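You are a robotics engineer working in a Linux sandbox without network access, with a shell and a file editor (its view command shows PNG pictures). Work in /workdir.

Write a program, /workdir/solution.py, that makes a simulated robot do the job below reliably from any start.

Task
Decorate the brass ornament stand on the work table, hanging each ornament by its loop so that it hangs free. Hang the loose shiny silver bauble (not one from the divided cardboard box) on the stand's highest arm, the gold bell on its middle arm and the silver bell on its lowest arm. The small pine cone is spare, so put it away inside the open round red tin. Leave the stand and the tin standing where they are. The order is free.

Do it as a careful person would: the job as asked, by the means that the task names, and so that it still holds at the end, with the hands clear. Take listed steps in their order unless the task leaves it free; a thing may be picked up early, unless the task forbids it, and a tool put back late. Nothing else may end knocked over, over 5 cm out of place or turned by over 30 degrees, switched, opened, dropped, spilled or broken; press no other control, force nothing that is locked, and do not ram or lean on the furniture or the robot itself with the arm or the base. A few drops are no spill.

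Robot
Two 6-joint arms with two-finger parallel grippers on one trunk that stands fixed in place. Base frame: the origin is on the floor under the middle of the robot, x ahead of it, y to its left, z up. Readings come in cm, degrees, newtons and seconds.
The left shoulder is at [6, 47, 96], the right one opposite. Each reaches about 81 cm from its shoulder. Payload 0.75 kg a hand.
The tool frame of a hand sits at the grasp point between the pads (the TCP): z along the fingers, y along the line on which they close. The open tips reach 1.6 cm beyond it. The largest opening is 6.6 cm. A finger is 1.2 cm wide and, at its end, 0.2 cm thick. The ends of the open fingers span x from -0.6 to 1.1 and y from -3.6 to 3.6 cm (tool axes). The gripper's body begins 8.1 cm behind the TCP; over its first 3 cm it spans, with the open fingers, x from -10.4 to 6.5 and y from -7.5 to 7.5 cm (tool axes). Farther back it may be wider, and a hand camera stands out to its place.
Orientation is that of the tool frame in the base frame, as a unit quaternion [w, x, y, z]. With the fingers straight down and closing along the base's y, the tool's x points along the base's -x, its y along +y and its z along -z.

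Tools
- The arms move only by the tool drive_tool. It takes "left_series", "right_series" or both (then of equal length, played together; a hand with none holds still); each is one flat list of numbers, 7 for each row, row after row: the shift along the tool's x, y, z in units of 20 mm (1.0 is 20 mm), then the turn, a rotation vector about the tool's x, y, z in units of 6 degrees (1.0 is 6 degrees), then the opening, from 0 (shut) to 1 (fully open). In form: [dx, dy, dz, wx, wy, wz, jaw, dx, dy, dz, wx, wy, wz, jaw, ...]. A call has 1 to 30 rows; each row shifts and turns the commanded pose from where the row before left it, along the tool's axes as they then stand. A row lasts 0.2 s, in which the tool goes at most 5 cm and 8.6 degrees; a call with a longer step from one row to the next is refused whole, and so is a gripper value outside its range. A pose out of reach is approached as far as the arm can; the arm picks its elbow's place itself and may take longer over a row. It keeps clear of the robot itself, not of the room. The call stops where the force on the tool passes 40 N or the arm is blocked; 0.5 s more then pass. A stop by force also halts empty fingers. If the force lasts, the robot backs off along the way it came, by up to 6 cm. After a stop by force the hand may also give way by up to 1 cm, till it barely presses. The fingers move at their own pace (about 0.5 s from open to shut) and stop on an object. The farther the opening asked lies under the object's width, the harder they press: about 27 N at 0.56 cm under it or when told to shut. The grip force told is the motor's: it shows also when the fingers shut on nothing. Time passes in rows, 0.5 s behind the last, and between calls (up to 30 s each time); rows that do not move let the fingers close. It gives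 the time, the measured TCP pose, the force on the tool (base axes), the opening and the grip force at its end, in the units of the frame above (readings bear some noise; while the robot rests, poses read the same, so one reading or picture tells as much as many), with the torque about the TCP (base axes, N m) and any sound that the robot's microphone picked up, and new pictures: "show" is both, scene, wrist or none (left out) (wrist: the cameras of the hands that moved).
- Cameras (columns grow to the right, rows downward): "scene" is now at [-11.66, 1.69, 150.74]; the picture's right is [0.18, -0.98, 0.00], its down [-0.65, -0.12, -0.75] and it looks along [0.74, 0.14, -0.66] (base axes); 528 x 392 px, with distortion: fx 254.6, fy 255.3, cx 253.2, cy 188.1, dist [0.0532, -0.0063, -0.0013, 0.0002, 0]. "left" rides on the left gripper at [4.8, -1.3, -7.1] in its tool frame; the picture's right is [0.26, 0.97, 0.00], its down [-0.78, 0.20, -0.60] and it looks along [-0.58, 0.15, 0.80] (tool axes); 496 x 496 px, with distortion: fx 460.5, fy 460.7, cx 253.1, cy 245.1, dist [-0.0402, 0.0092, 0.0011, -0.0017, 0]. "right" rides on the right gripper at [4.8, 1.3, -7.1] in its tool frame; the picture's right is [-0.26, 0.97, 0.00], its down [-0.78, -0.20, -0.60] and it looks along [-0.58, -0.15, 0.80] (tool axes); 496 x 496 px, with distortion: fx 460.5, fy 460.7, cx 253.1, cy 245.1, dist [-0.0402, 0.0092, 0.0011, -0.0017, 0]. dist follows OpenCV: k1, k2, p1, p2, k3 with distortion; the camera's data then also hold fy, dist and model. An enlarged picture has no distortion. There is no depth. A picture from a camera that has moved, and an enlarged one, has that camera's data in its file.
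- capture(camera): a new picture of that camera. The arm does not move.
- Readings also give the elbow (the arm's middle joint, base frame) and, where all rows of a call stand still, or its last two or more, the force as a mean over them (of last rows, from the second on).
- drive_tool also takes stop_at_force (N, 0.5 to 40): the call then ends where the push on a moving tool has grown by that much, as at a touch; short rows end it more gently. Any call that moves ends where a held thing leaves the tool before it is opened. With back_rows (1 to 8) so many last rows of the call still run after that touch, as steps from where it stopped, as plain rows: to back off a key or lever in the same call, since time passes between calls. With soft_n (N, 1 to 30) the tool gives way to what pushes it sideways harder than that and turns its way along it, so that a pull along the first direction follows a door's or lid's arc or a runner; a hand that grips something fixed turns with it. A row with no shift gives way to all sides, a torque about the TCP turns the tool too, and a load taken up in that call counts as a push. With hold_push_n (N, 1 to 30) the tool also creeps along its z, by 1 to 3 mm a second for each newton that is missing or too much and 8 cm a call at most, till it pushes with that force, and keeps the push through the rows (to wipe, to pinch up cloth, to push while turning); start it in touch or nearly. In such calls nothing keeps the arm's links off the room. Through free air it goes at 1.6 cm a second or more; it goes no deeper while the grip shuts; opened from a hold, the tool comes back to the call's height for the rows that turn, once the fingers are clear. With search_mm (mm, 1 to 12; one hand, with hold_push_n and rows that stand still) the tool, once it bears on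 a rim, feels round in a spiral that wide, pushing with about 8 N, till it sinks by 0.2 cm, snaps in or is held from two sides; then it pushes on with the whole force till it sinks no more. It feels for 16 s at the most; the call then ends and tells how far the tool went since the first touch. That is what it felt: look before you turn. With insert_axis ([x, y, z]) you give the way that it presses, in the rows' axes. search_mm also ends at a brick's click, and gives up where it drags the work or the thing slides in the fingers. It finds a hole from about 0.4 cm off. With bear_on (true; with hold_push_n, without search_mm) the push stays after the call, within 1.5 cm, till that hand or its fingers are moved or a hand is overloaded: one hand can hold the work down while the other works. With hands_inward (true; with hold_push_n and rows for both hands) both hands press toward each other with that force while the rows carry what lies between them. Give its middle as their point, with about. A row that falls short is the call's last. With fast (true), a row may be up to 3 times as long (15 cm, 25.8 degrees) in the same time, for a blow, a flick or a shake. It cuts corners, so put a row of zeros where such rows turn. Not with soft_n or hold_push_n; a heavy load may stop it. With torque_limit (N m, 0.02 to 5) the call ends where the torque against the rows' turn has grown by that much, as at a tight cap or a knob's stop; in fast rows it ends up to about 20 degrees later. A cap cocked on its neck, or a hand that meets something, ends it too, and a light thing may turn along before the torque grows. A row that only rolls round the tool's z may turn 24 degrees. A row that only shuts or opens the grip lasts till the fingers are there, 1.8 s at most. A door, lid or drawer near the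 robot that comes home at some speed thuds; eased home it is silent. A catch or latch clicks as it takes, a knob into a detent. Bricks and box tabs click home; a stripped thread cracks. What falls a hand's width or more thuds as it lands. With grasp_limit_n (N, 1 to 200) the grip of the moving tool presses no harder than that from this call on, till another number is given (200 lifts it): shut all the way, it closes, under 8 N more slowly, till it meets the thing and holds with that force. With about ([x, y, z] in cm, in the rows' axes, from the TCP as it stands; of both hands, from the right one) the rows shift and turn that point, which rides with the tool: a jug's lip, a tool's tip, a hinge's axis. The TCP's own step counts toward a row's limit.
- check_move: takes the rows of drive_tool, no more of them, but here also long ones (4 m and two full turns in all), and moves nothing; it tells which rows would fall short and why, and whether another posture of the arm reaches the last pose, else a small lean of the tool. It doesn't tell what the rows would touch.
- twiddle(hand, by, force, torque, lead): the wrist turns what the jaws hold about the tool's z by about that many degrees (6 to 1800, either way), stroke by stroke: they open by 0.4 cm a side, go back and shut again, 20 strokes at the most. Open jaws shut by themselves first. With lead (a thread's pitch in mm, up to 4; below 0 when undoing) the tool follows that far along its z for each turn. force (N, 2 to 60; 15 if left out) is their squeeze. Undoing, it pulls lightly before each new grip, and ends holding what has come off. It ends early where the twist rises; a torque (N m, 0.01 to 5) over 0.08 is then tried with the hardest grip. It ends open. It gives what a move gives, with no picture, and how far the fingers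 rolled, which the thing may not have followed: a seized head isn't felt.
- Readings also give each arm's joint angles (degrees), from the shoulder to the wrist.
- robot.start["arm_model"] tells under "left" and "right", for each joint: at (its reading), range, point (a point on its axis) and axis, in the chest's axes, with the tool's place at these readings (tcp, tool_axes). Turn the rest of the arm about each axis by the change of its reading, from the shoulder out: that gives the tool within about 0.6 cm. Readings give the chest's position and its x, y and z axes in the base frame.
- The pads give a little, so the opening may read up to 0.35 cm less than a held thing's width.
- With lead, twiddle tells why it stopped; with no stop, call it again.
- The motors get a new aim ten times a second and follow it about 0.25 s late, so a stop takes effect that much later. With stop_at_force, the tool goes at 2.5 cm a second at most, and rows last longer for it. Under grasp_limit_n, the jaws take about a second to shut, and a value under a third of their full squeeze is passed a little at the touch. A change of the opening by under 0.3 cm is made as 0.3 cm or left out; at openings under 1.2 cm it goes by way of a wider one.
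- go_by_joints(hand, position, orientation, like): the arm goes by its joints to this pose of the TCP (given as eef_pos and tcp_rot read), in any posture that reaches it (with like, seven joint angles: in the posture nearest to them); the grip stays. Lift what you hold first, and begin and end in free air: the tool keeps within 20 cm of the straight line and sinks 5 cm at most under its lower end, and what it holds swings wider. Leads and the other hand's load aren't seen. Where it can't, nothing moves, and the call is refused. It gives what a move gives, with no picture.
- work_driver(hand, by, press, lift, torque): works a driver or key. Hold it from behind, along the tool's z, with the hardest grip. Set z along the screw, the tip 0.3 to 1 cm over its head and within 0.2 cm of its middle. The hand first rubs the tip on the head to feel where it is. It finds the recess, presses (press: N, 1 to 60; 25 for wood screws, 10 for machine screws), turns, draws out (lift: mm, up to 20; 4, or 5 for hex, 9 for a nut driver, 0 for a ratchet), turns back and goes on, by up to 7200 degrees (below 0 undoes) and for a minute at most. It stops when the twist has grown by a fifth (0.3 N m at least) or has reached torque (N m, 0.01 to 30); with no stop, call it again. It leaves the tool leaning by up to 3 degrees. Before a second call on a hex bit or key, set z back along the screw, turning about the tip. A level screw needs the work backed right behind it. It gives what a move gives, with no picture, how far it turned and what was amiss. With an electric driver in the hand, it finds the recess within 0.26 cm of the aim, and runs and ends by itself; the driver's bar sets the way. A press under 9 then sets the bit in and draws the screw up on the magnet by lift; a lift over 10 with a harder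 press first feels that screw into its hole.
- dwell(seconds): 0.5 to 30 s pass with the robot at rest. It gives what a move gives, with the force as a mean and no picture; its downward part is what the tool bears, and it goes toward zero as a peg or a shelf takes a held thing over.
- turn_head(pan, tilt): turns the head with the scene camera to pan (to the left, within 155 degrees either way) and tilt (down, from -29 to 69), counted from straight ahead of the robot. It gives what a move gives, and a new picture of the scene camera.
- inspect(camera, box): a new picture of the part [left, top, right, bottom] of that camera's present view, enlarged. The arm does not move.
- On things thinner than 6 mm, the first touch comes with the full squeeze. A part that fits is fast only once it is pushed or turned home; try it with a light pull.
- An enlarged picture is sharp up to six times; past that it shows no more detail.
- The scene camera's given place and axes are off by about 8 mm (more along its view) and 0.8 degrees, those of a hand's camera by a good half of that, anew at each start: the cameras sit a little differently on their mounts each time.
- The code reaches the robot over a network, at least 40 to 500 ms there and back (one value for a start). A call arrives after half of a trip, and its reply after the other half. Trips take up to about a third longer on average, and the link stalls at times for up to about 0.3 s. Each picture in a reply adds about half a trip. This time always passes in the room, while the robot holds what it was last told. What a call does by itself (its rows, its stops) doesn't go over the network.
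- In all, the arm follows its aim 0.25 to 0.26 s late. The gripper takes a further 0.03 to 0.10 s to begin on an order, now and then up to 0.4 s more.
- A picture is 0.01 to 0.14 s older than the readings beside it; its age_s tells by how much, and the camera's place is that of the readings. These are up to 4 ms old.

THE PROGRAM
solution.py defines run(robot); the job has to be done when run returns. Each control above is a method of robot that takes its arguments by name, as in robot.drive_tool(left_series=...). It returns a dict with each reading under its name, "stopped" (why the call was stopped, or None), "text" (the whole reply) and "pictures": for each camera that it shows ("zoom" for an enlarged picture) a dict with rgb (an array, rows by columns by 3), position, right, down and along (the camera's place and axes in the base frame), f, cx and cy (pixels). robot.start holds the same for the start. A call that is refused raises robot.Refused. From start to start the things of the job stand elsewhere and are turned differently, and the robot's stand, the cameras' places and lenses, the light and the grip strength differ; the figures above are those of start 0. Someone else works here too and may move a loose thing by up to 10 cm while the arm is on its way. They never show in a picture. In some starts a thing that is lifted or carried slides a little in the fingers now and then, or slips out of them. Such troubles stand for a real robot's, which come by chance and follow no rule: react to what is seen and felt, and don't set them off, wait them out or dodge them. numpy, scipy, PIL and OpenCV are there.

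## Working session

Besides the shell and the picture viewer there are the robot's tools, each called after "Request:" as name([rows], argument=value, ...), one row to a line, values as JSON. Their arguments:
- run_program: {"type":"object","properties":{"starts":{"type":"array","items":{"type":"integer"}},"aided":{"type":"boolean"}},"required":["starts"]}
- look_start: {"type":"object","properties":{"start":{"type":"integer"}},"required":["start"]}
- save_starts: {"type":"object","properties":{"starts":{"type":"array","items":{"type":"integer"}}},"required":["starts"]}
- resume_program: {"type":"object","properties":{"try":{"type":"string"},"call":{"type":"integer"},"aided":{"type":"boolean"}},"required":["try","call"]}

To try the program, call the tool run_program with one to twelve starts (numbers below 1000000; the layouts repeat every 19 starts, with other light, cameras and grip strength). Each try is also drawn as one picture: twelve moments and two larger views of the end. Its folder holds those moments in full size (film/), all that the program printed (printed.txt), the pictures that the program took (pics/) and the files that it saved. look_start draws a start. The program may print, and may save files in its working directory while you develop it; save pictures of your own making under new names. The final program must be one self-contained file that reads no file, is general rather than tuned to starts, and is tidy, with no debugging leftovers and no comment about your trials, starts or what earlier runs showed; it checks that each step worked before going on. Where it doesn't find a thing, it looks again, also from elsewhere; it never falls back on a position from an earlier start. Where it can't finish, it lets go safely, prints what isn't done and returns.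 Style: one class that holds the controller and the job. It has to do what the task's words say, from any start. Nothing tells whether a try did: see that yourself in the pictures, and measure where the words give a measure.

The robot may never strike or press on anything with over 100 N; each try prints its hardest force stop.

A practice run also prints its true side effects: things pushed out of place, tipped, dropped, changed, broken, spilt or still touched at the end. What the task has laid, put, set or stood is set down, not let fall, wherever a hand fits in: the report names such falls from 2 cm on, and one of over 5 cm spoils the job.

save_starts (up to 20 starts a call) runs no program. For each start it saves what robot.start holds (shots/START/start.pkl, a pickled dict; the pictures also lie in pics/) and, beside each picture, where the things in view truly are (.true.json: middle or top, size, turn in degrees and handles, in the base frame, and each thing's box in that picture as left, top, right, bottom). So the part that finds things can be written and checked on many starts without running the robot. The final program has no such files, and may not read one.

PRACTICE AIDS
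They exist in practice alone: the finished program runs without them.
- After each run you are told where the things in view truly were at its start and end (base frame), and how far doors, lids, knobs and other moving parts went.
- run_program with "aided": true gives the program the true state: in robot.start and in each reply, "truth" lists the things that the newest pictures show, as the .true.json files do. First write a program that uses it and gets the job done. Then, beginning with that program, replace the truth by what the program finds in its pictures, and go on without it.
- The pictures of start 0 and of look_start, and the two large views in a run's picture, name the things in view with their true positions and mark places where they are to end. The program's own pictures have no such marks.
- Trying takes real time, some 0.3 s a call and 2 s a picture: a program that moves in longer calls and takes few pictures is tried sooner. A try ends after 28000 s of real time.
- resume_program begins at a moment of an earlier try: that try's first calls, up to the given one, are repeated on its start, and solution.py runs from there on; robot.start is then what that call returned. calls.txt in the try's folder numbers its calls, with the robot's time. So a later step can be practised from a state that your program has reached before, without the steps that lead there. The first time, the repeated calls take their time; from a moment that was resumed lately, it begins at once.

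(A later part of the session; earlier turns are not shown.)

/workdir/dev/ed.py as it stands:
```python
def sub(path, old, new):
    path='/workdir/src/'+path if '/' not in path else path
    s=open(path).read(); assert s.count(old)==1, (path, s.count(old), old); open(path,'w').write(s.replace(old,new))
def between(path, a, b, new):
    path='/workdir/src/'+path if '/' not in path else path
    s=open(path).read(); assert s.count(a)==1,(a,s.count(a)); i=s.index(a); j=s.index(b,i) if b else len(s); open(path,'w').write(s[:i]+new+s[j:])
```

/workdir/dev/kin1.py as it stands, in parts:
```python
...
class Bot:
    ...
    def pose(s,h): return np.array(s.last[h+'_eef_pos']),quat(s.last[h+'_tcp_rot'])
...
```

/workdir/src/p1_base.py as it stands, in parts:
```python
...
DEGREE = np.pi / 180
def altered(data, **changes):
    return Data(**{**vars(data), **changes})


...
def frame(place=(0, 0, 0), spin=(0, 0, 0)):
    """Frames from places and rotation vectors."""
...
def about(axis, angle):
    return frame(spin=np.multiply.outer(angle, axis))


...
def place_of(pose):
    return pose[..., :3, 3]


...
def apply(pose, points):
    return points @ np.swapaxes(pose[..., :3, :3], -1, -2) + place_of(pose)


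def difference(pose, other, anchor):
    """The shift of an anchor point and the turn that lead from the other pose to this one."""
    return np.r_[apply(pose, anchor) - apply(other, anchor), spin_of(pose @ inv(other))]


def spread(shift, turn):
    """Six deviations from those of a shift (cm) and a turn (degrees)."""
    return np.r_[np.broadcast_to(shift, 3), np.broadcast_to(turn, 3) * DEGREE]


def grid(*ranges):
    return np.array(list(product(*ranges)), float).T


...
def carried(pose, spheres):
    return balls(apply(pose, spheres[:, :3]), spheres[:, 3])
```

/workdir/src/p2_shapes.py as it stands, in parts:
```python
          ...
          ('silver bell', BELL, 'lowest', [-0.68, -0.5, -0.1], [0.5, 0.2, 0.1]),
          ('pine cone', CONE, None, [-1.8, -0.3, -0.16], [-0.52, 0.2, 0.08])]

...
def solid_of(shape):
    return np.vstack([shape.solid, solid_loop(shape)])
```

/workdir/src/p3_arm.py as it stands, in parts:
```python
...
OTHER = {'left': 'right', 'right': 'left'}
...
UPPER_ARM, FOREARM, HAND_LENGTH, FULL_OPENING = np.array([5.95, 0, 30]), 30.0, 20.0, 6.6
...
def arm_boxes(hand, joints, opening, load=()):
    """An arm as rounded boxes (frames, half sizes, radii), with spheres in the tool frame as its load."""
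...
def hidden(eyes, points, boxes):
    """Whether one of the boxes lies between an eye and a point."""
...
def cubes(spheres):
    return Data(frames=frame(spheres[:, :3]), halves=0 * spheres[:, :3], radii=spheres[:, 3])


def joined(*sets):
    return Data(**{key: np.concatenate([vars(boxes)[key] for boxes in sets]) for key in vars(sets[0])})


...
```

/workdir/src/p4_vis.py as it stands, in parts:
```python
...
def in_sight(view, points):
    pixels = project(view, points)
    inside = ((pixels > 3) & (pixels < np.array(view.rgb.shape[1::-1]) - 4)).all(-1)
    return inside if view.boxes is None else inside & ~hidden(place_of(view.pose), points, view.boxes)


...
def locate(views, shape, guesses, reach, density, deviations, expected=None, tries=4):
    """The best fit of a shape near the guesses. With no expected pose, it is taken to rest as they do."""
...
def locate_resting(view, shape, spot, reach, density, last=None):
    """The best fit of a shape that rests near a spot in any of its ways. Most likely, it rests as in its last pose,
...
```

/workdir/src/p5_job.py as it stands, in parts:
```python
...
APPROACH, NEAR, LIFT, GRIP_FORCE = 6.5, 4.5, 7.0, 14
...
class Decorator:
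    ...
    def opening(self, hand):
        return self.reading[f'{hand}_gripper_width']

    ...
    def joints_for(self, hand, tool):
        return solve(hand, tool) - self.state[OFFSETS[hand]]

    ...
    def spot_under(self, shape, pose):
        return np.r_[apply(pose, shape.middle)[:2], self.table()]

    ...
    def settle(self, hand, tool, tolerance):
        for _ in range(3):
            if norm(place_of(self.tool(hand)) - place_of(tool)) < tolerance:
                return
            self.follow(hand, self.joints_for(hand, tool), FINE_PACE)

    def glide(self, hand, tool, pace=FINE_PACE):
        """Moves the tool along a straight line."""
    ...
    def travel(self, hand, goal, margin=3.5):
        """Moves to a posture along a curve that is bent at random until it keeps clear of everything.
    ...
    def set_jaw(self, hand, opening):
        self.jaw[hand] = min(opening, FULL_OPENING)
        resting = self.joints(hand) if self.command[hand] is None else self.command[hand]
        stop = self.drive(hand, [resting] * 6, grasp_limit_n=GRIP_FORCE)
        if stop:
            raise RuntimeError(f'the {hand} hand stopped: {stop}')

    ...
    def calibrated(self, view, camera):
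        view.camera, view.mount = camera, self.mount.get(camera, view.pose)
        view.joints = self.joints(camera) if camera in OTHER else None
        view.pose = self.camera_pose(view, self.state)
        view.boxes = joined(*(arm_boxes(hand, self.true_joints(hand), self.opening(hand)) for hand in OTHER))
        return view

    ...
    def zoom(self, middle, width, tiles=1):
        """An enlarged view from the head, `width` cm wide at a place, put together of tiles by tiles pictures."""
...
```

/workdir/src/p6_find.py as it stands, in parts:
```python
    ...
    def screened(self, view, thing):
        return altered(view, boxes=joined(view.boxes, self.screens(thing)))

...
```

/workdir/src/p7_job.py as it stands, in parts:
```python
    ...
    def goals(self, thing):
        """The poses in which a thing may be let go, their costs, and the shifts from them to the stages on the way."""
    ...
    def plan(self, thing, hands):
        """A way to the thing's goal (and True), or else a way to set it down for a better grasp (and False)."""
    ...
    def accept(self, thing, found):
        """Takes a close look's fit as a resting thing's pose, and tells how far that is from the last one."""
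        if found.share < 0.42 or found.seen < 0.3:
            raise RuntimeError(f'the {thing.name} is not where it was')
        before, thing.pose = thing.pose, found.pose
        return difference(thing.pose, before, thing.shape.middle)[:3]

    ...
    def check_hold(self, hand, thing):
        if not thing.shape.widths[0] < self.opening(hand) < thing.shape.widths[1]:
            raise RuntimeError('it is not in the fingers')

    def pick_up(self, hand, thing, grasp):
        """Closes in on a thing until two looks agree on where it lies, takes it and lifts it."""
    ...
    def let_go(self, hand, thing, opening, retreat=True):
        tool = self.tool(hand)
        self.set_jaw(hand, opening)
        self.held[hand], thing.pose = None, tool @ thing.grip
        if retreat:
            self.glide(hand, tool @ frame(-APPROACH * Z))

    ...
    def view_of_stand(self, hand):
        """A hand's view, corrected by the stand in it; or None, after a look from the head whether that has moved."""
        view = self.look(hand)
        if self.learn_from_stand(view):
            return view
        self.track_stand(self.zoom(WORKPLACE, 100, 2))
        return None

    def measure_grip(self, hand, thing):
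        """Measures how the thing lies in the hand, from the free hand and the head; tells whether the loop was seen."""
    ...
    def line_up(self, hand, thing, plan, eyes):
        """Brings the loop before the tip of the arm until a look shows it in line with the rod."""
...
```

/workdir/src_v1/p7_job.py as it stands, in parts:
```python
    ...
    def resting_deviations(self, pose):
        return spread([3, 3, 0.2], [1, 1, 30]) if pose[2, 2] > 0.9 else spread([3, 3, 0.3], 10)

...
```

```bash
cd /workdir; cat src/p7_job.py
```

```text
    # ------------------------------------------------------------ planning

    def feasible(self, hand, stages, costs, opening, spheres, least=0.3, margin=2.5, limit=np.inf):
        """Of the options, each with a tool pose in every stage, gives the indices, joints and costs of those that
        the arm reaches without touching anything and that cost less than the limit."""
        kept, joints = np.arange(len(costs)), np.zeros((len(costs), 0, 6))
        for tools in stages:
            joints = np.concatenate([joints, self.joints_for(hand, tools[kept])[:, None]], 1)
            total = costs[kept] + strain(joints).max(1)
            good = (total < limit) & (np.ptp(joints, axis=1).max(1) < 45 * DEGREE)
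            kept, joints, costs_so_far = kept[good], joints[good], total[good]
        room, total = np.full(len(kept), margin), costs_so_far
        for stage in np.roll(range(len(stages)), 2):
            room = np.minimum(room, self.room(hand, joints[:, stage], opening, spheres))
            total = costs_so_far + 8 * (1 - room / margin) ** 2
            good = (room > least) & (total < limit)
            kept, joints, room, costs_so_far, total = (each[good] for each in (kept, joints, room, costs_so_far, total))
        return kept, joints, total

    def gaps(self, thing, poses):
        """How far a thing's body is from the stand and the other things in each of the poses."""
        spheres, body = self.clutter(thing), thing.shape.solid
        centres = body[:, :3] @ poses[:, :3, :3].swapaxes(1, 2) + poses[:, None, :3, 3]
        return (norm(centres[:, :, None] - spheres[:, :3], axis=-1) - body[:, 3:] - spheres[:, 3]).min((1, 2))

    def goals(self, thing):
        """The poses in which a thing may be let go, their costs, and the shifts from them to the stages on the way."""
        if not thing.arm:
            return self.tin_goals()
        arm = self.stand() @ ARMS[thing.arm]
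        yaw, side, lean, sway = grid(range(-40, 41, 10), (-90, 90), range(-30, 31, 10),
                                     (-60, -45, -32, -20, -10, 0, 10, 20, 32, 45, 60))
        poses = (arm @ frame([HANG_AT, 0, 0.2 - HANG_DEPTH], np.outer(sway * DEGREE, X)) @ about(Y, lean * DEGREE)
                 @ about(Z, (side + yaw) * DEGREE) @ frame(-thing.shape.loop * Z))
        costs = (yaw / 22) ** 2 + (lean / 14) ** 2 + (sway / 16) ** 2
        rise = (THREAD_HEIGHT + HANG_DEPTH - 0.2) * Z
        good = (np.hypot(yaw, lean) < 46) & (np.minimum(self.gaps(thing, poses), self.gaps(thing, frame(rise) @ poses)) > 0)
        return Data(poses=poses[good], costs=costs[good], opening=FULL_OPENING,
                    shifts=[rise + (ENTRY_AT - HANG_AT) * arm[:3, 0], rise, 0 * Z])

    def tin_goals(self):
        if self.tin.pose is None:
            raise RuntimeError('the tin is not found')
        x, y, yaw = grid(np.linspace(-1.2, 1.2, 5), np.linspace(-1.2, 1.2, 5), range(0, 360, 20))
        level = frame(np.column_stack([x, y, 1.1 + 0 * x]), np.outer(yaw * DEGREE, Z))
        heading, tilt, roll = grid(range(0, 360, 30), (22, 45), range(0, 360, 30)) * DEGREE
        leaning = about(Z, heading) @ frame([-1, 0, 3.4]) @ about(Y, tilt) @ about(Z, roll) @ frame(-2.2 * Z)
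        return Data(poses=frame(place_of(self.tin.pose)) @ np.vstack([level, leaning]), opening=5.4,
                    costs=np.r_[(x ** 2 + y ** 2) / 4, 6 + 8 * tilt], shifts=[8 * Z, 6 * Z, 0 * Z])

    def resting_goals(self, thing, pose):
        """Poses in which a thing can be set down: in its first way or as it rested in the given pose, and on the table
        for sure, that is between spots that bore something. Lying, its loop should point at the robot."""
        shape, here = thing.shape, self.spot_under(thing.shape, pose)
        known = np.array([here, place_of(self.stand())] + self.homes)
        spots = np.unique((known[:, None] + known).reshape(-1, 3) / 2, axis=0) * [1, 1, 0] + self.table() * Z
        turns = about(Z, np.arange(0, 360, 24) * DEGREE)
        rests = np.vstack([turns @ shape.rests[0][0], turns @ frame(-self.table() * Z) @ pose])
        poses = frame(0.3 * Z) @ np.vstack([resting_at(shape, rests, spot) for spot in spots])
        gaps = self.gaps(thing, poses)
        costs = (norm(place_of(poses) - here, axis=1) / 8 + np.maximum(4 - gaps, 0)
                 + (poses[:, 2, 2] < 0.9) * (0 if shape.ball else 8 + 2 * poses[:, 0, 2]))
        good = gaps > min(1.5, gaps.max() - 0.1)
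        return Data(poses=poses[good], costs=costs[good], shifts=[LIFT * Z, 0 * Z], opening=shape.grasps[1].opening)

    def delivery(self, hand, thing, grasps, costs, starts, goals, best=None):
        """The cheapest pairing of a grasp with a goal, with the tool poses and joints of its stages, if it beats the
        best so far. `starts` are the postures from which the grasps set out."""
        costs, spheres = np.add.outer(costs, goals.costs).ravel(), self.obstacles(hand, thing)
        for pairs in np.array_split(np.argsort(costs), len(costs) // 3000 + 1)[:40]:
            limit = best.cost if best else np.inf
            if not len(pairs) or costs[pairs[0]] + 1 > limit:
                break
            grasp, goal = divmod(pairs, len(goals.poses))
            tools = goals.poses[goal] @ grasps[grasp]
            stages = [frame(shift) @ tools for shift in goals.shifts] + [tools @ frame(-APPROACH * Z)]
            swing = np.abs(self.joints_for(hand, stages[0]) - starts[grasp]).max(1)
            kept, joints, totals = self.feasible(hand, stages, costs[pairs] + 0.6 * swing, goals.opening, spheres,
                                                 limit=limit)
            if len(kept):
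                pick = np.argmin(totals)
                best = Data(hand=hand, grasp=grasps[grasp[kept[pick]]], goal=goals.poses[goal[kept[pick]]], goals=goals,
                            cost=totals[pick], tools=[stage[kept[pick]] for stage in stages], joints=joints[pick])
        return best

    def transfer(self, thing, pose, goals, hands):
        """The best way to take a thing from a pose to one of the goals, or None."""
        best, loop = None, carried(pose, solid_loop(thing.shape) - [0, 0, 0, 0.5])
        for kind, hand in product(thing.shape.grasps, hands):
            tools = pose @ kind.poses
            kept, joints, costs = self.feasible(hand, [tools @ frame(-APPROACH * Z), tools, frame(LIFT * Z) @ tools],
                                                kind.costs, kind.opening, np.vstack([self.obstacles(hand, thing), loop]),
                                                limit=best.cost if best else np.inf)
            order = np.argsort(costs)[:300]
            way = self.delivery(hand, thing, kind.poses[kept[order]], costs[order], joints[order, -1], goals, best)
            best = best if way is best else altered(way, opening=kind.opening)
        return best

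    def plan(self, thing, hands):
        """A way to the thing's goal (and True), or else a way to set it down for a better grasp (and False)."""
        goals = self.goals(thing)
        direct = self.transfer(thing, thing.pose, goals, hands)
        if direct and direct.cost < DIRECT_COST:
            return direct, True
        stops, first = self.resting_goals(thing, thing.pose), None
        for _ in range(6):
            step = self.transfer(thing, thing.pose, stops, hands)
            if not step:
                break
            first, onward = first or step, self.transfer(thing, frame(-0.3 * Z) @ step.goal, goals, OTHER)
            if onward and (not direct or onward.cost < direct.cost - 6):
                return step, False
            alike = norm(place_of(stops.poses) - place_of(step.goal), axis=1) / 6 + norm(spin_of(stops.poses @ inv(step.goal)), axis=1)
            stops = altered(stops, costs=stops.costs + 8 * np.exp(-alike ** 2))
        if not direct and not first:
            raise RuntimeError('no grasp leads to its place')
        return direct or first, bool(direct)

    def redelivery(self, hand, thing, goals, near=None):
        """The stages to one of the goals with the thing as it now lies in the hand, little turned from a pose."""
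        if near is not None:
            turns = norm(spin_of(goals.poses @ inv(near)), axis=1) / (20 * DEGREE)
            goals = altered(goals, costs=goals.costs + np.minimum(turns ** 2, 2 * turns))
        plan = self.delivery(hand, thing, inv(thing.grip)[None], np.zeros(1), self.joints(hand)[None], goals)
        if not plan:
            raise RuntimeError('its place is out of reach with this grip')
        return plan

    # ------------------------------------------------------------ picking up and letting go

    def accept(self, thing, found):
        """Takes a close look's fit as a resting thing's pose, and tells how far that is from the last one."""
        if found.share < 0.42 or found.seen < 0.3:
            raise RuntimeError(f'the {thing.name} is not where it was')
        before, thing.pose = thing.pose, found.pose
        return difference(thing.pose, before, thing.shape.middle)[:3]

    def go_and_see(self, hand, thing, near):
        shape = thing.shape
        view = self.peer(hand, apply(thing.pose, shape.middle), (19, 24), range(30, 71, 10), near, 2.5)
        self.accept(thing, locate_resting(view, shape, self.spot_under(shape, thing.pose), 3, shape.density))

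    def check_hold(self, hand, thing):
        if not thing.shape.widths[0] < self.opening(hand) < thing.shape.widths[1]:
            raise RuntimeError('it is not in the fingers')

    def pick_up(self, hand, thing, grasp):
        """Closes in on a thing until two looks agree on where it lies, takes it and lifts it."""
        shape, tool = thing.shape, thing.pose @ grasp
        self.travel(hand, self.joints_for(hand, tool @ frame(-APPROACH * Z)))
        for look in range(4):
            before = thing.pose
            moved = self.accept(thing, locate([self.look(hand)], shape, before[None], 1.5, shape.density,
                                              resting_deviations(before)))
            tool = frame(difference(thing.pose, before, place_of(grasp))[:3]) @ tool
            if look and norm(moved) < 0.5:
                break
            if look == 3 or norm(moved) > 1.5:
                raise RuntimeError(f'the {thing.name} has moved')
            self.glide(hand, tool @ frame(-NEAR * Z))
            self.settle(hand, tool @ frame(-NEAR * Z), 0.2)
        self.glide(hand, tool)
        self.settle(hand, tool, 0.25)
        self.set_jaw(hand, 0)
        grip = inv(self.tool(hand)) @ thing.pose
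        thing.grip = frame(-apply(grip, place_of(grasp))[1] * Y) @ grip
        self.held[hand], thing.rest, thing.pose = thing, thing.pose, None
        self.check_hold(hand, thing)
        self.glide(hand, frame(LIFT * Z) @ tool, 1.5)
        self.check_hold(hand, thing)

    def let_go(self, hand, thing, opening, retreat=True):
        tool = self.tool(hand)
        self.set_jaw(hand, opening)
        self.held[hand], thing.pose = None, tool @ thing.grip
        if retreat:
            self.glide(hand, tool @ frame(-APPROACH * Z))

    def set_down(self, hand, thing, plan):
        """Lowers a thing from above its goal and lets it go."""
        self.settle(hand, plan.tools[-3], 0.3)
        self.glide(hand, plan.tools[-2])
        self.settle(hand, plan.tools[-2], 0.25)
        self.let_go(hand, thing, self.opening(hand) + 1.4 if plan.goals.opening < FULL_OPENING else FULL_OPENING)

    def put_back(self, hand, thing):
        plan = self.redelivery(hand, thing, self.resting_goals(thing, thing.rest))
        self.travel(hand, plan.joints[0])
        self.set_down(hand, thing, plan)

    # ------------------------------------------------------------ hanging and stowing

    def watch(self, hand, thing, plan, shun=()):
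        """Takes the free hand to where its camera sees the loop and the arm of the stand past the working hand."""
        target = apply(self.stand() @ ARMS[thing.arm], np.array([8, 0, -2]))
        postures = self.true_joints(plan.hand, plan.joints)
        spheres = np.vstack([self.obstacles(hand)] + [arm_balls(plan.hand, joints) for joints in postures[::3]])
        options = self.viewpoints(hand, target, (27, 32, 38), range(0, 71, 10), spheres, 2.5)
        sight = target - options.eyes
        rods = unit(apply(self.stand(), STAND.wires[0][::3]) - options.eyes[:, None])
        costs = (options.costs + norm(sight, axis=1) / 10 + 0.3 * norm(options.joints - self.joints(hand), axis=1)
                 + 8 * np.maximum(0.8 - np.abs(unit(sight) @ plan.goal[:3, 1]), 0) ** 2
                 + 4 * (np.einsum('ijk,ik->ij', rods, unit(sight)) < np.cos(26 * DEGREE)).mean(1))
        hung = [cubes(carried(other.pose, other.shape.solid)) for other in self.ornaments if other.placed]
        for tool, joints in zip(plan.tools[:2], postures):
            marks = apply(tool @ inv(plan.grasp), solid_of(thing.shape)[:, :3])
            costs += 8 * hidden(options.eyes[:, None], marks[None], joined(arm_boxes(plan.hand, joints, 4), *hung)).mean(1)
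        for eye in shun:
            costs += 6 * np.exp(-((options.eyes - eye) ** 2).sum(1) / 150)
        self.travel(hand, options.joints[np.argmin(costs)])
        return options.eyes[np.argmin(costs)]

    def view_of_stand(self, hand):
        """A hand's view, corrected by the stand in it; or None, after a look from the head whether that has moved."""
        view = self.look(hand)
        if self.learn_from_stand(view):
            return view
        self.track_stand(self.zoom(WORKPLACE, 100, 2))
        return None

    def measure_grip(self, hand, thing):
        """Measures how the thing lies in the hand, from the free hand and the head; tells whether the loop was seen."""
        self.check_hold(hand, thing)
        views = [self.view_of_stand(OTHER[hand])]
        if not views[0]:
            return False
        tool, shape = self.tool(hand), thing.shape
        expected = tool @ thing.grip
        if in_sight(self.calibrated(Data(**vars(self.scene)), 'scene'), apply(expected, shape.wires[0])).mean() > 0.4:
            views.append(self.zoom(apply(expected, shape.loop * Z), 28))
        for reach, swings, yaws in (2, range(-30, 31, 10), (-20, 0, 20)), (3, range(-60, 61, 15), range(-80, 81, 20)):
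            swing, yaw = grid(swings, yaws) * DEGREE
            guesses = tool @ about(Y, swing) @ thing.grip @ about(Z, yaw)
            found = locate(views, shape, guesses, reach, shape.density, spread(reach / 2, 8 * reach), expected)
            if found.share > 0.45 and found.wire_share > 0.45:
                thing.grip = inv(tool) @ found.pose
                return True
        return False

    def line_up(self, hand, thing, plan, eyes):
        """Brings the loop before the tip of the arm until a look shows it in line with the rod."""
        for _ in range(9):
            seen = self.measure_grip(hand, thing)
            pose = self.tool(hand) @ thing.grip
            plan = self.redelivery(hand, thing, self.goals(thing), pose)
            error = difference(plan.tools[0] @ thing.grip, pose, thing.shape.loop * Z)
            if seen and norm(error[:3]) < 0.8 and norm(error[3:]) < 10 * DEGREE:
                return plan
            if not seen and len(eyes) > 3:
                raise RuntimeError('the loop cannot be seen')
            if not seen:
                eyes.append(self.watch(OTHER[hand], thing, plan, eyes))
            self.travel(hand, plan.joints[0])
            self.settle(hand, plan.tools[0], 0.3)
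        raise RuntimeError('the loop does not stay in line with the arm')

    def move_loop(self, hand, thing, along, height, pace=FINE_PACE):
        """Shifts the middle of the loop to a place along the thing's arm and above it."""
        tool = self.tool(hand)
        aim = apply(self.stand() @ ARMS[thing.arm], along * X + height * Z)
        self.glide(hand, frame(aim - apply(tool @ thing.grip, thing.shape.loop * Z)) @ tool, pace)

    def hang(self, hand, thing, plan, eye):
        eyes = [eye]
        if not self.view_of_stand(OTHER[hand]):
            plan = self.redelivery(hand, thing, self.goals(thing), plan.goal)
        self.travel(hand, plan.joints[0])
        for _ in range(3):
            plan = self.line_up(hand, thing, plan, eyes)
            entry, threaded = plan.tools[:2]
            self.settle(hand, entry, 0.25)
            thing.placed = True
            self.glide(hand, threaded)
            seen = self.measure_grip(hand, thing)
            along, off = self.crossing(thing, self.tool(hand) @ thing.grip)
            if seen and 4 < along < ROD_LENGTH - 0.5 and off < LOOP_RADIUS:
                self.move_loop(hand, thing, HANG_AT, 0.2 - HANG_DEPTH, 0.5)
                return self.let_go(hand, thing, FULL_OPENING)
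            self.glide(hand, entry)
            thing.placed = False
        raise RuntimeError('the loop does not go onto the arm')

    def stow(self, hand, thing, plan):
        """Sets the thing down in the tin, once two looks from above it agree on where the tin stands."""
        self.travel(hand, plan.joints[0])
        for look in range(6):
            before, deviations = self.tin.pose, resting_deviations(self.tin.pose)
            views = [self.zoom(apply(before, TIN.middle), 44), self.look(hand)]
            found = locate(views[:1], TIN, before[None], 11, TIN.density, deviations)
            moved = self.accept(self.tin, locate(views, TIN, found.pose[None], 0.5, TIN.density, deviations))
            plan = self.redelivery(hand, thing, self.goals(thing), plan.goal)
            self.check_hold(hand, thing)
            if look and norm(moved) < 0.5:
                self.set_down(hand, thing, plan)
                thing.placed = True
                return
            self.travel(hand, plan.joints[1])
        raise RuntimeError('the tin does not stand still')

    def handle(self, thing):
        plan, final = self.plan(thing, OTHER)
        hand = plan.hand
        eye = self.watch(OTHER[hand], thing, plan) if final and thing.arm else None
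        self.go_and_see(hand, thing, self.joints_for(hand, thing.pose @ plan.grasp @ frame(-APPROACH * Z)))
        plan, final = self.plan(thing, [hand])
        if final and thing.arm and eye is None:
            eye = self.watch(OTHER[hand], thing, plan)
        self.pick_up(hand, thing, plan.grasp)
        plan = self.redelivery(hand, thing, plan.goals, plan.goal)
        if not final:
            self.travel(hand, plan.joints[0])
            self.set_down(hand, thing, plan)
        elif thing.arm:
            self.hang(hand, thing, plan, eye)
        else:
            self.stow(hand, thing, plan)

    # ------------------------------------------------------------ the whole job

    def clear_hand(self, hand):
        """Puts back what a hand still holds, opens it and parks its arm."""
        thing = self.held[hand]
        if thing and self.opening(hand) > 1:
            if thing.placed:
                self.move_loop(hand, thing, ENTRY_AT, THREAD_HEIGHT)
                thing.placed = False
            self.put_back(hand, thing)
        elif thing:
            self.let_go(hand, thing, FULL_OPENING, thing.placed)
            thing.pose = thing.pose if thing.placed else None
        self.park(hand)
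        if self.jaw[hand] < FULL_OPENING:
            self.set_jaw(hand, FULL_OPENING)

    def attempt(self, name, step, *arguments):
        try:
            step(*arguments)
        except RuntimeError as trouble:
            print(f'{name}: {trouble}')
            return False
        return True

    def clear_away(self):
        """Clears both hands; each gets three tries, since the other one may be in its way."""
        for _ in range(3):
            if all([self.attempt(f'{hand} hand', self.clear_hand, hand) for hand in OTHER]):
                return
        raise RuntimeError('the hands cannot be cleared')

    def work(self):
        for hand in OTHER:
            self.jump(hand, PARKED)
        self.examine(self.find_stand(), self.things, last=True)
        self.homes = [self.spot_under(thing.shape, thing.pose) for thing in self.things if thing.pose is not None]
        for hand in OTHER:
            if not self.attempt('calibration', self.calibrate, hand):
                self.clear_away()
                self.calibrate(hand)
        for _ in range(4 * MOST_TRIES):
            waiting = [thing for thing in self.ornaments if not thing.done and thing.tries < MOST_TRIES]
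            checked = waiting or [thing for thing in self.ornaments if thing.done]
            if not self.attempt('survey', self.survey, [self.tin] + checked):
                self.clear_away()
            ready = [thing for thing in checked if not thing.placed and thing.pose is not None]
            if ready:
                thing = min(ready, key=lambda each: each.tries)
                thing.tries += 1
                self.attempt(thing.name, self.handle, thing)
                self.clear_away()
            elif not waiting and all(thing.done or thing.tries >= MOST_TRIES for thing in checked):
                return


def run(robot):
    job = Decorator(robot)
    job.attempt('stopped', job.work)
    for thing in job.ornaments:
        if not thing.done:
            print(f'Not done: the {thing.name} is not seen', f'on the {thing.arm} arm.' if thing.arm else 'in the tin.')
```

```bash
cd /workdir; cat dev/hooks.py; cat dev/lg.sh; cat dev/ed.py
```

```text
# ======== dev only
import pickle as _pk, time as _tm, traceback as _tb, threading as _th, os as _os
_LOG = open('log.txt', 'w'); _REC = []; _N = [0]; _J = [None]; _T0 = _tm.time()
np.set_printoptions(linewidth=200, suppress=True, precision=2)
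def log(*a):
    j = _J[0]; print('%6.1f c%d' % (j.reading.get('clock', 0), j.ncall) if j else '', *a, file=_LOG, flush=True)
_NAMES={'gold bell ornament':'gold bell','silver bell ornament':'silver bell','shiny silver bauble':'silver bauble','pine cone ornament':'pine cone','round tin':'tin'}
def true_poses(truth):
    T={o['name']:o for o in truth}; out={}
    for k,n in _NAMES.items():
        if k in T:
            o=T[k]; P=frame(o['centre'],np.radians(o['yaw'])*Z)@about(X,np.radians(o['tilt']))
            out[n]=P@frame(-Z*(2.3 if 'bauble' in k else o['size'][2]/2))
    if 'top arm of the stand' in T:
        o=T['top arm of the stand']; a=np.radians(o['yaw']-90); out['stand']=frame(o['top'],a*Z)@frame([-7,0,-33.2])
    return out
def overlay(r,k=0,size=330):
    v=r.parts[k]; sc=size/len(v.rgb)
    im=cv2.resize(np.clip(v.rgb,0,255).astype(np.uint8)[...,::-1],(size,size),interpolation=cv2.INTER_CUBIC if sc>1 else cv2.INTER_AREA).copy()
    _,u,n,w,vis=drawn(v,r.shape,r.pose)
    for x,o in list(zip((u+.5)*sc-.5,vis))[::2]:
        if np.abs(x).max()<1e4: cv2.circle(im,tuple(int(t) for t in np.round(x*8)),6,(255,255,0) if o else (0,0,255),-1,shift=3)
    cv2.putText(im,'%.2f w%.2f s%.2f'%(r.share,r.wire_share,r.seen),(3,size-5),0,.45,(0,255,0),1)
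    return im
import sys as _sys
def _note(r, who, views, shape, extra=''):
    _N[0] += 1
    if r is not None and who != 'learn_from_fingers':
        for i in range(len(r.parts)):
            im = overlay(r, i); cv2.putText(im, '%d %s c%d' % (_N[0], who, _J[0].ncall), (3, 14), 0, .45, (0, 255, 0), 1); cv2.imwrite('o%03d_%d_%s.jpg' % (_N[0], i, who), im)
    name = [n for n in ('STAND','BELL','BAUBLE','CONE','TIN') if globals()[n] is shape]
    log('  locate', _N[0], who, *name, 'NONE' if r is None else 'share %.2f wire %.2f seen %.2f n %d' % (r.share, r.wire_share, r.seen, len(views)), extra)
    if who != 'learn_from_fingers':
        for v in views:
            if not hasattr(v, 'png'): v.png = cv2.imencode('.png', v.rgb)[1]
        _REC.append(dict(kind='locate', n=_N[0], who=who, views=[Data(**dict(vars(v), rgb=v.png)) for v in views], shape=name, pose=None if r is None else r.pose, truth=dict(_J[0].truth), stand=_J[0].stand(), args=_A[0]))
_A = [None]
_locate, _locate_resting, _search = locate, locate_resting, search
def locate(views, shape, *a, **k):
    who = _sys._getframe(1).f_code.co_name
    r = _locate(views, shape, *a, **k)
    if who not in ('locate_resting', '<listcomp>') and _J[0]:
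        e = a[4] if len(a) > 4 else a[0][0]; _A[0] = a
        _note(r, who, views, shape, 'd %s' % (difference(r.pose, e, shape.middle) * [1, 1, 1, 57.3, 57.3, 57.3]).round(1))
    return r
def locate_resting(view, shape, *a):
    who = _sys._getframe(1).f_code.co_name
    r = _locate_resting(view, shape, *a); _A[0] = a
    if who != 'search': _note(r, who, [view], shape, 'at %s axis %s' % (place_of(r.pose), r.pose[:3, 2]))
    return r
def search(view, shape, spots, guesses, plausible):
    r = _search(view, shape, spots, guesses, plausible); _A[0] = None
    _note(r, 'search', [view], shape, '%s spots %d' % (view.camera, len(spots)) + ('' if r is None else ' at %s axis %s tint %s' % (place_of(r.pose), r.pose[:3, 2], tint(view, shape, r.pose))))
    return r
def _wrap(name, after=None, before=None):
    f = getattr(Decorator, name)
    def g(self, *a, **k):
        b = before(self, *a, **k) if before else None
        try:
            r = f(self, *a, **k)
        except RuntimeError as e:
            log('  !!', name, e); raise
        if after: after(self, r, b, *a, **k)
        return r
    setattr(Decorator, name, g)
def _called(self, r, b, control, **k):
    self.ncall += 1
    if r.get('truth'):
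        for n, P in true_poses(r['truth']).items():
            if n in self.truth and norm(place_of(P) - place_of(self.truth[n])) > 0.7 and not any(t and t.name == n for t in self.held.values()): log('  TRUTH', n, place_of(self.truth[n]).round(1), '->', place_of(P).round(1), P[:3, 2])
            self.truth[n] = P
    if r.get('stopped'): log('  STOPPED', control, r['stopped'], '|', r['text'][:300].replace('\n', ' '))
    r.pop('text', None)
_wrap('call', _called)
def _followed(self, r, b, hand, path, pace, *a):
    g = np.atleast_2d(path)[-1]; q = self.joints(hand)
    _REC.append(dict(kind='follow', hand=hand, start=b, goal=g, q=q, cmd=self.command[hand], rising=self.rising[hand].copy(), pace=pace))
    log('    follow', hand, pace, 'dq', np.degrees(g - b).round(1), 'err', np.degrees(q - g), 'tcp', place_of(self.tool(hand)) - place_of(self.tool(hand, g)), 'w %.2f' % self.opening(hand))
_wrap('follow', _followed, lambda self, hand, *a: self.joints(hand))
_wrap('learn', lambda self, r, b, view, found, *a: log('  learn', view.camera, r, 'offs', np.degrees(self.state[OFFSETS[view.camera]]) if view.camera in OTHER else '', 'mount', self.state[MOUNTS[view.camera]] * [1, 1, 1, 57.3, 57.3, 57.3], 'stand', self.state[STAND_POSE] * [1, 1, 1, 57.3]))
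def _planned(self, r, b, thing, hands):
    p, final = r; t = thing.pose @ p.grasp; g = p.tools[-2]
    hp = lambda t: 'head %.0f pitch %.0f yz %.2f xz %.2f' % (np.degrees(np.arctan2(t[1, 2], t[0, 2])), -np.degrees(np.arcsin(t[2, 2])), t[2, 1], t[2, 0])
    log('plan', thing.name, p.hand, final, 'cost %.1f' % p.cost, '| pick', hp(t), '| goal', hp(g), 'tilt %.0f' % np.degrees(np.arccos(min(1, p.goal[2, 2]))), 'yaw %.0f' % np.degrees(np.arcsin((self.stand() @ ARMS[thing.arm])[:3, 0] @ p.goal[:3, 0])) if thing.arm else '', 'hold', place_of(p.grasp).round(1), 'q', np.degrees(self.joints_for(p.hand, t)).round(), np.degrees(p.joints[-2]).round(), 'cpu %.1f' % (_tm.process_time() - b))
_wrap('plan', _planned, lambda *a: _tm.process_time())
_wrap('set_jaw', lambda self, r, b, hand, o: log('  jaw', hand, o, '->', self.opening(hand), self.reading[hand + '_grip_force']))
_wrap('measure_grip', lambda self, r, b, hand, thing: log('  grip', r, 'change', difference(thing.grip, b, thing.shape.loop * Z) * [1, 1, 1, 57.3, 57.3, 57.3], 'loop in arm', apply(inv(self.stand() @ ARMS[thing.arm]) @ self.tool(hand) @ thing.grip, thing.shape.loop * Z)), lambda self, hand, thing: thing.grip)
_wrap('watch', lambda self, r, b, hand, *a: log('  watch', hand, r - place_of(self.stand())))
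_wrap('survey', lambda self, r, b, things: log('surveyed', [(t.name, 'done' if t.done else 'placed' if t.placed else None if t.pose is None else 'err %.1f' % norm(place_of(self.stand() @ inv(self.truth['stand']) @ self.truth[t.name]) - place_of(t.pose)) if t.name in self.truth and 'stand' in self.truth else 'seen') for t in things]))
for _n in ('handle', 'pick_up', 'hang', 'stow', 'let_go', 'put_back', 'calibrate', 'set_down', 'travel', 'glide'):
    _wrap(_n, None, (lambda n: lambda self, *a, **k: log(n, *[getattr(x, 'name', x) for x in a if isinstance(x, str) or hasattr(x, 'name')]) if n not in ('travel', 'glide') else None)(_n))
_init = Decorator.__init__
def _new_init(self, robot):
    self.ncall = 0; self.truth = true_poses(robot.start.get('truth') or []); _init(self, robot); _J[0] = self
Decorator.__init__ = _new_init
_run = run
def run(robot):
    def bite():
        print('WATCHDOG', flush=True); _pk.dump(_REC, open('rec.pkl', 'wb')); _os._exit(3)
    t = _th.Timer(2400, bite); t.daemon = True; t.start()
    try:
        _run(robot)
    except Exception:
        log(_tb.format_exc()); print(_tb.format_exc()[-400:])
    finally:
        t.cancel(); _pk.dump(_REC, open('rec.pkl', 'wb')); log('end real %.0f cpu %.0f' % (_tm.time() - _T0, _tm.process_time()))
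#!/bin/bash
# lg.sh run from to : compact log between sim times
awk -v a=${2:-0} -v b=${3:-1e9} '$1>=a && $1<=b' runs/$1/log.txt | grep -vE "follow|learn_from_fingers|learn (left|right|scene) True|learn_from_stand STAND share 0.[6-9]|!! (travel|glide|hang|follow|plan|pick_up|stow)" | sed -E 's/yz [-0-9.]+ xz [-0-9.]+//g; s/hold \[[^]]*\]//; s/  +/ /g; s/\.([] ])/\1/g; s/\[ /[/g; s/ \]/]/g; s/locate //; s/share //; s/wire /w/; s/seen /s/; s/^ //' | cut -c1-${W:-170}
def sub(path, old, new):
    path='/workdir/src/'+path if '/' not in path else path
    s=open(path).read(); assert s.count(old)==1, (path, s.count(old), old); open(path,'w').write(s.replace(old,new))
def between(path, a, b, new):
    path='/workdir/src/'+path if '/' not in path else path
    s=open(path).read(); assert s.count(a)==1,(a,s.count(a)); i=s.index(a); j=s.index(b,i) if b else len(s); open(path,'w').write(s[:i]+new+s[j:])
```

```bash
cd /workdir; cat dev/g3.py; cat dev/mock2.py; cat dev/mc.py
```

```text
__name__='x'
exec(open('/workdir/dev/g2.py').read())
for c in cases:
    shape=globals()[c['shape']]
    for v in c['views']: v.boxes=joined(v.boxes,stand_boxes(c['stand']))
    t=time.time(); E=c['expected']
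    f=locate(c['views'],shape,E[None],2.5,shape.density,spread(1.2,25 if shape.ball else 12),E)
    ws=np.array([loop_scores(p,shape,f.pose[None])[0] for p in f.parts])
    d=difference(f.pose,E,shape.loop*Z)
    print(c['run'][-1],c['n'],c['shape'][:3],'%.2f w%.2f sc%.2f'%(f.share,f.wire_share,f.score),ws,(d[:3]@E[:3,:3]).round(1),np.degrees(d[3:]@E[:3,:3]).round())
    for k in range(len(f.parts)):
        im=overlay(f,k,220); cv2.putText(im,'%s %d'%(c['run'][-1],c['n']),(3,14),0,.45,(0,255,0),1); cv2.imwrite('/workdir/v/g_%s_%03d_%d.jpg'%(c['run'][-1],c['n'],k),im)
"""kinematic mock with a fake locate, to test logic and planning"""
import sys,pickle,json,time,os,numpy as np,runpy
from scipy.spatial.transform import Rotation as Rot
os.makedirs('/tmp/mock',exist_ok=True); os.chdir('/tmp/mock')
G={}; exec(compile(open('/workdir/solution.py').read(),'solution.py','exec'),G); D=G['Data']; frame=G['frame']; inv=np.linalg.inv
class Mock:
    class Refused(Exception): pass
    def __init__(s,n):
        s.start=pickle.load(open(f'/workdir/shots/{n}/start.pkl','rb')); s.truth=json.load(open(f'/workdir/shots/{n}/pics/000_scene.true.json'))['things']
        L=json.load(open('/workdir/dev/layouts.json'))[str(n)]; s.start['truth']=L
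        s.T={h:frame(s.start[h+'_eef_pos'],Rot.from_quat(np.roll(s.start[h+'_tcp_rot'],-1)).as_rotvec()) for h in('left','right')}; s.w=dict(left=6.6,right=6.6); s.n=s.t=s.pics=0
    def reply(s):
        r=dict(s.start); r.pop('truth'); r['pictures']=dict(r['pictures'],zoom=r['pictures']['scene']); s.n+=1; r['clock']=s.t
        for h,T in s.T.items():
            r[h+'_eef_pos']=list(T[:3,3]); r[h+'_tcp_rot']=list(np.roll(Rot.from_matrix(T[:3,:3]).as_quat(),1)); r[h+'_gripper_width']=s.w[h]
        return r
    def go_by_joints(s,hand,position,orientation,like): s.T[hand]=frame(position,Rot.from_quat(np.roll(orientation,-1)).as_rotvec()); s.t+=3; return s.reply()
    def drive_tool(s,**k):
        for h in s.T:
            if h+'_series' in k:
                a=np.array(k[h+'_series']).reshape(-1,7); assert 1<=len(a)<=30; s.t+=len(a)*.2+.7
                for r in a:
                    assert np.linalg.norm(r[:3])<=2.5 and np.linalg.norm(r[3:6])*6<=8.6 and 0<=r[6]<=1,r
                    s.T[h]=s.T[h]@frame(r[:3]*2,np.radians(r[3:6]*6))
                j=G['_J'][0]; near=min((t for t in j.ornaments if t.pose is not None),key=lambda t:np.linalg.norm(t.pose[:3,3]-s.T[h][:3,3]),default=None)
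                if a[-1,6]>0: s.w[h]=a[-1,6]*6.6
                elif not j.held[h]: s.w[h]=np.mean(near.shape.widths)
        return s.reply()
    def inspect(s,**k): s.pics+=1; return s.reply()
    capture=inspect
    def __getattr__(s,n): return lambda **k: s.reply()
def fake(views,shape,guesses,reach,density,dev,expected=None,tries=4):
    pose=guesses[0] if expected is None else expected
    pts=G['apply'](pose,G['outline'](shape,G['apply'](inv(pose),views[0].pose[:3,3]))[0]); seen=G['in_sight'](views[0],pts).mean()
    G['log']('  seen %.2f'%seen,sys._getframe(1).f_code.co_name,len(views))
    return D(pose=pose,covariance=np.eye(6)*1e-4,shape=shape,share=.8,wire_share=.8,seen=seen if views[0].camera!='scene' else 1,score=.8)
G['locate']=fake
G['locate_resting']=lambda view,shape,spot,*a: fake([view],shape,[min((t.pose for t in G['_J'][0].things if t.pose is not None),key=lambda p:np.linalg.norm(G['apply'](p,shape.middle)[:2]-spot[:2]))],0,0,0)
def find_stand(self):
    T=self.truth; S=T['stand']; self.state[G['STAND_POSE']]=[*S[:3,3],G['spin_of'](S)[2]]; self.stand_found=True
    for t in self.things: t.pose=T[t.name]
    exec(os.environ.get('SETUP',''),G,dict(j=self))
def survey(self,things):
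    for t in self.things:
        if t.placed: t.done=True
Dc=G['Decorator']; Dc.survey=survey; Dc.find_stand=find_stand; Dc.examine=lambda *a:[]; Dc.track_stand=lambda *a:True
if __name__=='__main__':
    for n in sys.argv[1:]:
        m=Mock(int(n)); t=time.time(); G['log']('=====',n); G['run'](m); print('mock',n,'calls',m.n,'pics',m.pics,'sim s',round(m.t),'cpu',round(time.time()-t,1),[t.name for t in G['_J'][0].ornaments if not t.done],flush=True)
# planner Monte Carlo: python3 dev/mc.py mode count seed
import sys,pickle,json,time,glob,numpy as np
exec(''.join(open(f).read() for f in sorted(glob.glob('/workdir/src/p[1-7]*.py'))))
src=open('/workdir/dev/lib.py').read(); exec(src[src.index('NAMES='):])
np.set_printoptions(linewidth=200,suppress=True,precision=1)
LAY=json.load(open('/workdir/dev/layouts.json'))
start=pickle.load(open('/workdir/shots/0/start.pkl','rb'))
def make(n):
    j=Decorator(Data(start=start)); T=true_poses(LAY[str(n)]); S=T['stand']; j.state[STAND_POSE]=[*S[:3,3],spin_of(S)[2]]
    for t in j.things: t.pose=T[t.name]
    j.homes=[j.spot_under(t.shape,t.pose) for t in j.things]
    for h in OTHER:
        P=links(h,PARKED)[2]; j.reading[h+'_eef_pos']=place_of(P); j.reading[h+'_tcp_rot']=np.roll(Rotation.from_matrix(P[:3,:3]).as_quat(),1)
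    return j
def put(j,t):
    t.pose=j.stand()@ARMS[t.arm]@frame([HANG_AT,0,-HANG_DEPTH],np.pi/2*Z)@frame(-t.shape.loop*Z) if t.arm else j.tin.pose
    t.placed=t.done=True
def case(mode,seed):
    R=np.random.default_rng(seed); n=seed%19; j=make(n); k=(seed//19)%4; t=j.ornaments[k]
    for o in j.ornaments[:k]: put(j,o)
    if mode=='plain': return j,t,n
    home=j.spot_under(t.shape,t.pose); pole=place_of(j.stand())
    goal=np.r_[(apply(j.stand()@ARMS[t.arm],13*X) if t.arm else place_of(j.tin.pose))[:2],home[2]]
    for _ in range(500):
        a=R.uniform(0,2*np.pi); d=np.array([np.cos(a),np.sin(a),0])
        if mode=='moved':
            P=frame(d*R.uniform(4,10))@t.pose
        else:
            s=home+(goal-home)*R.uniform(0,1)+d*R.uniform(0,7); rests=t.shape.rests[R.integers(2) if t.shape.ball else 1]
            P=resting_at(t.shape,about(Z,R.uniform(0,7))@rests[R.integers(len(rests))][None],s)[0]
        c=carried(P,solid_of(t.shape)); O=j.clutter(t); m=apply(P,t.shape.middle)-pole
        if m@[-.707,.707,0]<11 and m@[-.707,-.707,0]<25 and (norm(c[:,None,:3]-O[:,:3],axis=-1)-c[:,3:]-O[:,3]).min()>(1 if mode=='moved' else -.3) and norm(apply(P,t.shape.middle)[:2]-place_of(j.tin.pose)[:2])>7: break
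    t.pose=P; return j,t,n
def solve_case(j,t):
    steps=''
    for step in range(3):
        try: p,final=j.plan(t,OTHER)
        except RuntimeError: return steps+'X',None
        steps+='%s%.0f '%(p.hand[0],p.cost)
        if final: return steps,p
        t.pose=frame(-0.3*Z)@p.goal
    return steps+'X',None
if __name__=='__main__':
    mode=sys.argv[1]; a,b=int(sys.argv[2]),int(sys.argv[3]); res={}; t0=time.time()
    for seed in range(a,b):
        j,t,n=case(mode,seed); P=t.pose; c=time.time(); s,p=solve_case(j,t)
        res.setdefault(t.name,[]).append(s)
        if 'X' in s: print(seed,t.name,s,apply(P,t.shape.middle),'rel',apply(P,t.shape.middle)[:2]-place_of(j.stand())[:2],'axis',P[:3,2],'%.0fs'%(time.time()-c),flush=True)
    for k,v in res.items(): print(k,'|'.join(x.strip() for x in v))
    print('cpu',round(time.time()-t0))
```

```bash
cd /workdir; cat > /tmp/e1.py <<'EOF'
import sys; sys.path.insert(0,'/workdir/dev')
from ed import *
between('p7_job.py', "    def measure_grip(self", "    def line_up(self", '''    def measure_grip(self, hand, thing):
        """Measures how the thing lies in the hand, from the free hand and the head; tells whether the loop was seen."""
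        self.check_hold(hand, thing)
        views = [self.view_of_stand(OTHER[hand])]
        if not views[0]:
            return False
        tool, shape = self.tool(hand), thing.shape
        expected, head = tool @ thing.grip, self.screened(self.calibrated(altered(self.scene), 'scene'), thing)
        if in_sight(head, apply(expected, shape.wires[0])).mean() > 0.4:
            views.append(self.zoom(apply(expected, shape.loop * Z), 28))
        views, deviations = [self.screened(view, thing) for view in views], spread(1.2, 25 if shape.ball else 12)
        swing, roll = grid(range(-60, 61, 15), (-25, 0, 25)) * DEGREE
        for guesses, leeway in (expected[None], 1), (tool @ about(Y, swing) @ about(Z, roll) @ thing.grip, 2):
            found = locate(views, shape, guesses, 2.5, shape.density, leeway * deviations, expected)
            if found.share > 0.45 and found.wire_share > 0.4:
                thing.grip = inv(tool) @ found.pose
                return True
        return False

''')
sub('p7_job.py', '''        hung = [cubes(carried(other.pose, other.shape.solid)) for other in self.ornaments if other.placed]
        for tool, joints in zip(plan.tools[:2], postures):
            marks = apply(tool @ inv(plan.grasp), solid_of(thing.shape)[:, :3])
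            costs += 8 * hidden(options.eyes[:, None], marks[None], joined(arm_boxes(plan.hand, joints, 4), *hung)).mean(1)
''', '''        for tool, joints in zip(plan.tools[:2], postures):
            marks = apply(tool @ inv(plan.grasp), solid_of(thing.shape)[:, :3])
            screens = joined(arm_boxes(plan.hand, joints, 4), self.screens(thing))
            costs += 8 * hidden(options.eyes[:, None], marks[None], screens).mean(1)
''')
sub('p7_job.py', '''        self.accept(thing, locate_resting(view, shape, self.spot_under(shape, thing.pose), 3, shape.density))
''', '''        spot = self.spot_under(shape, thing.pose)
        self.accept(thing, locate_resting(self.screened(view, thing), shape, spot, 3, shape.density, thing.pose))
''')
between('p7_job.py', "    def pick_up(self", "        self.glide(hand, tool)\n        self.settle(hand, tool, 0.25)", '''    def pick_up(self, hand, thing, plan):
        """Closes in on a thing until two looks agree on where it lies, takes it and lifts it."""
        shape, tool, hold, axis = thing.shape, thing.pose @ plan.grasp, place_of(plan.grasp), thing.pose[:3, 2]
        self.travel(hand, self.joints_for(hand, tool @ frame(-APPROACH * Z)))
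        if plan.opening < FULL_OPENING:
            self.set_jaw(hand, plan.opening)
        for look in range(4):
            before, view = thing.pose, self.screened(self.look(hand), thing)
            moved = self.accept(thing, locate([view], shape, before[None], 1.5, shape.density, resting_deviations(before)))
            tool = frame(difference(thing.pose, before, hold)[:3]) @ tool
            if look == 3 or norm(moved) > 1.5 or thing.pose[:3, 2] @ axis < np.cos(20 * DEGREE):
                raise RuntimeError(f'the {thing.name} has moved')
            if look and norm(moved) < 0.5:
                break
            self.glide(hand, tool @ frame(-NEAR * Z))
            self.settle(hand, tool @ frame(-NEAR * Z), 0.2)
''')
sub('p7_job.py', "frame(-apply(grip, place_of(grasp))[1] * Y) @ grip", "frame(-apply(grip, hold)[1] * Y) @ grip")
sub('p7_job.py', "self.pick_up(hand, thing, plan.grasp)", "self.pick_up(hand, thing, plan)")
sub('p2_shapes.py', "[-0.52, 0.2, 0.08]", "[-0.62, 0.2, 0.08]")
EOF
python3 /tmp/e1.py; grep -n "hold" src/p7_job.py | head -20
```

```text
144:    def check_hold(self, hand, thing):
150:        shape, tool, hold, axis = thing.shape, thing.pose @ plan.grasp, place_of(plan.grasp), thing.pose[:3, 2]
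157:            tool = frame(difference(thing.pose, before, hold)[:3]) @ tool
168:        thing.grip = frame(-apply(grip, hold)[1] * Y) @ grip
170:        self.check_hold(hand, thing)
172:        self.check_hold(hand, thing)
225:        self.check_hold(hand, thing)
294:            self.check_hold(hand, thing)
323:        """Puts back what a hand still holds, opens it and parks its arm."""
```

```bash
cd /workdir; cat > /tmp/e1.py <<'EOF'
import sys; sys.path.insert(0,'/workdir/dev')
from ed import *
sub('p7_job.py', "self.let_go(hand, thing, self.opening(hand) + 1.4 if plan.goals.opening < FULL_OPENING else FULL_OPENING)", "self.let_go(hand, thing, max(plan.goals.opening, self.opening(hand) + 1.3))")
sub('dev/hooks.py'.replace('dev/','/workdir/dev/'), "_th.Timer(2400, bite)", "_th.Timer(4000, bite)")
sub('/workdir/dev/mock2.py', "Dc.examine=lambda *a:[]", "Dc.examine=lambda *a,**k:[]")
EOF
python3 /tmp/e1.py; dev/build.sh hooks; (OMP_NUM_THREADS=1 timeout 500 python3 dev/mock2.py 0 1 2 3 > /tmp/m1.txt 2>&1 &) ; OMP_NUM_THREADS=1 timeout 550 python3 dev/mc.py plain 0 76; cat /tmp/m1.txt
```

```text
1591 solution.py
gold bell l4|l12|l5|l4|l10|l4|l4|l5|l6|l4|l7|l6|l4|l4|l7|l5|l4|l6|l5
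silver bauble l9|l12|l12|l9|l10|l9|l9|l12|l12|l9|l12|l12|l10|l9|l12|l10|l9|l12|l12
silver bell l11|l4|l7|r4|r10|l6|r5|l6|l6|r7|r5|l5|l5|r4|l4|l9|r7|l5|l4
pine cone r5|r16|r4|r4|r4|r4|r4|r6|r7|r4|r4|r4|r4|r4|r5|r4|r4|r4|r4
cpu 80
mock 0 calls 111 pics 35 sim s 278 cpu 14.0 []
mock 1 calls 112 pics 35 sim s 283 cpu 13.4 []
mock 2 calls 114 pics 35 sim s 284 cpu 12.3 []
mock 3 calls 108 pics 33 sim s 280 cpu 17.7 []
```

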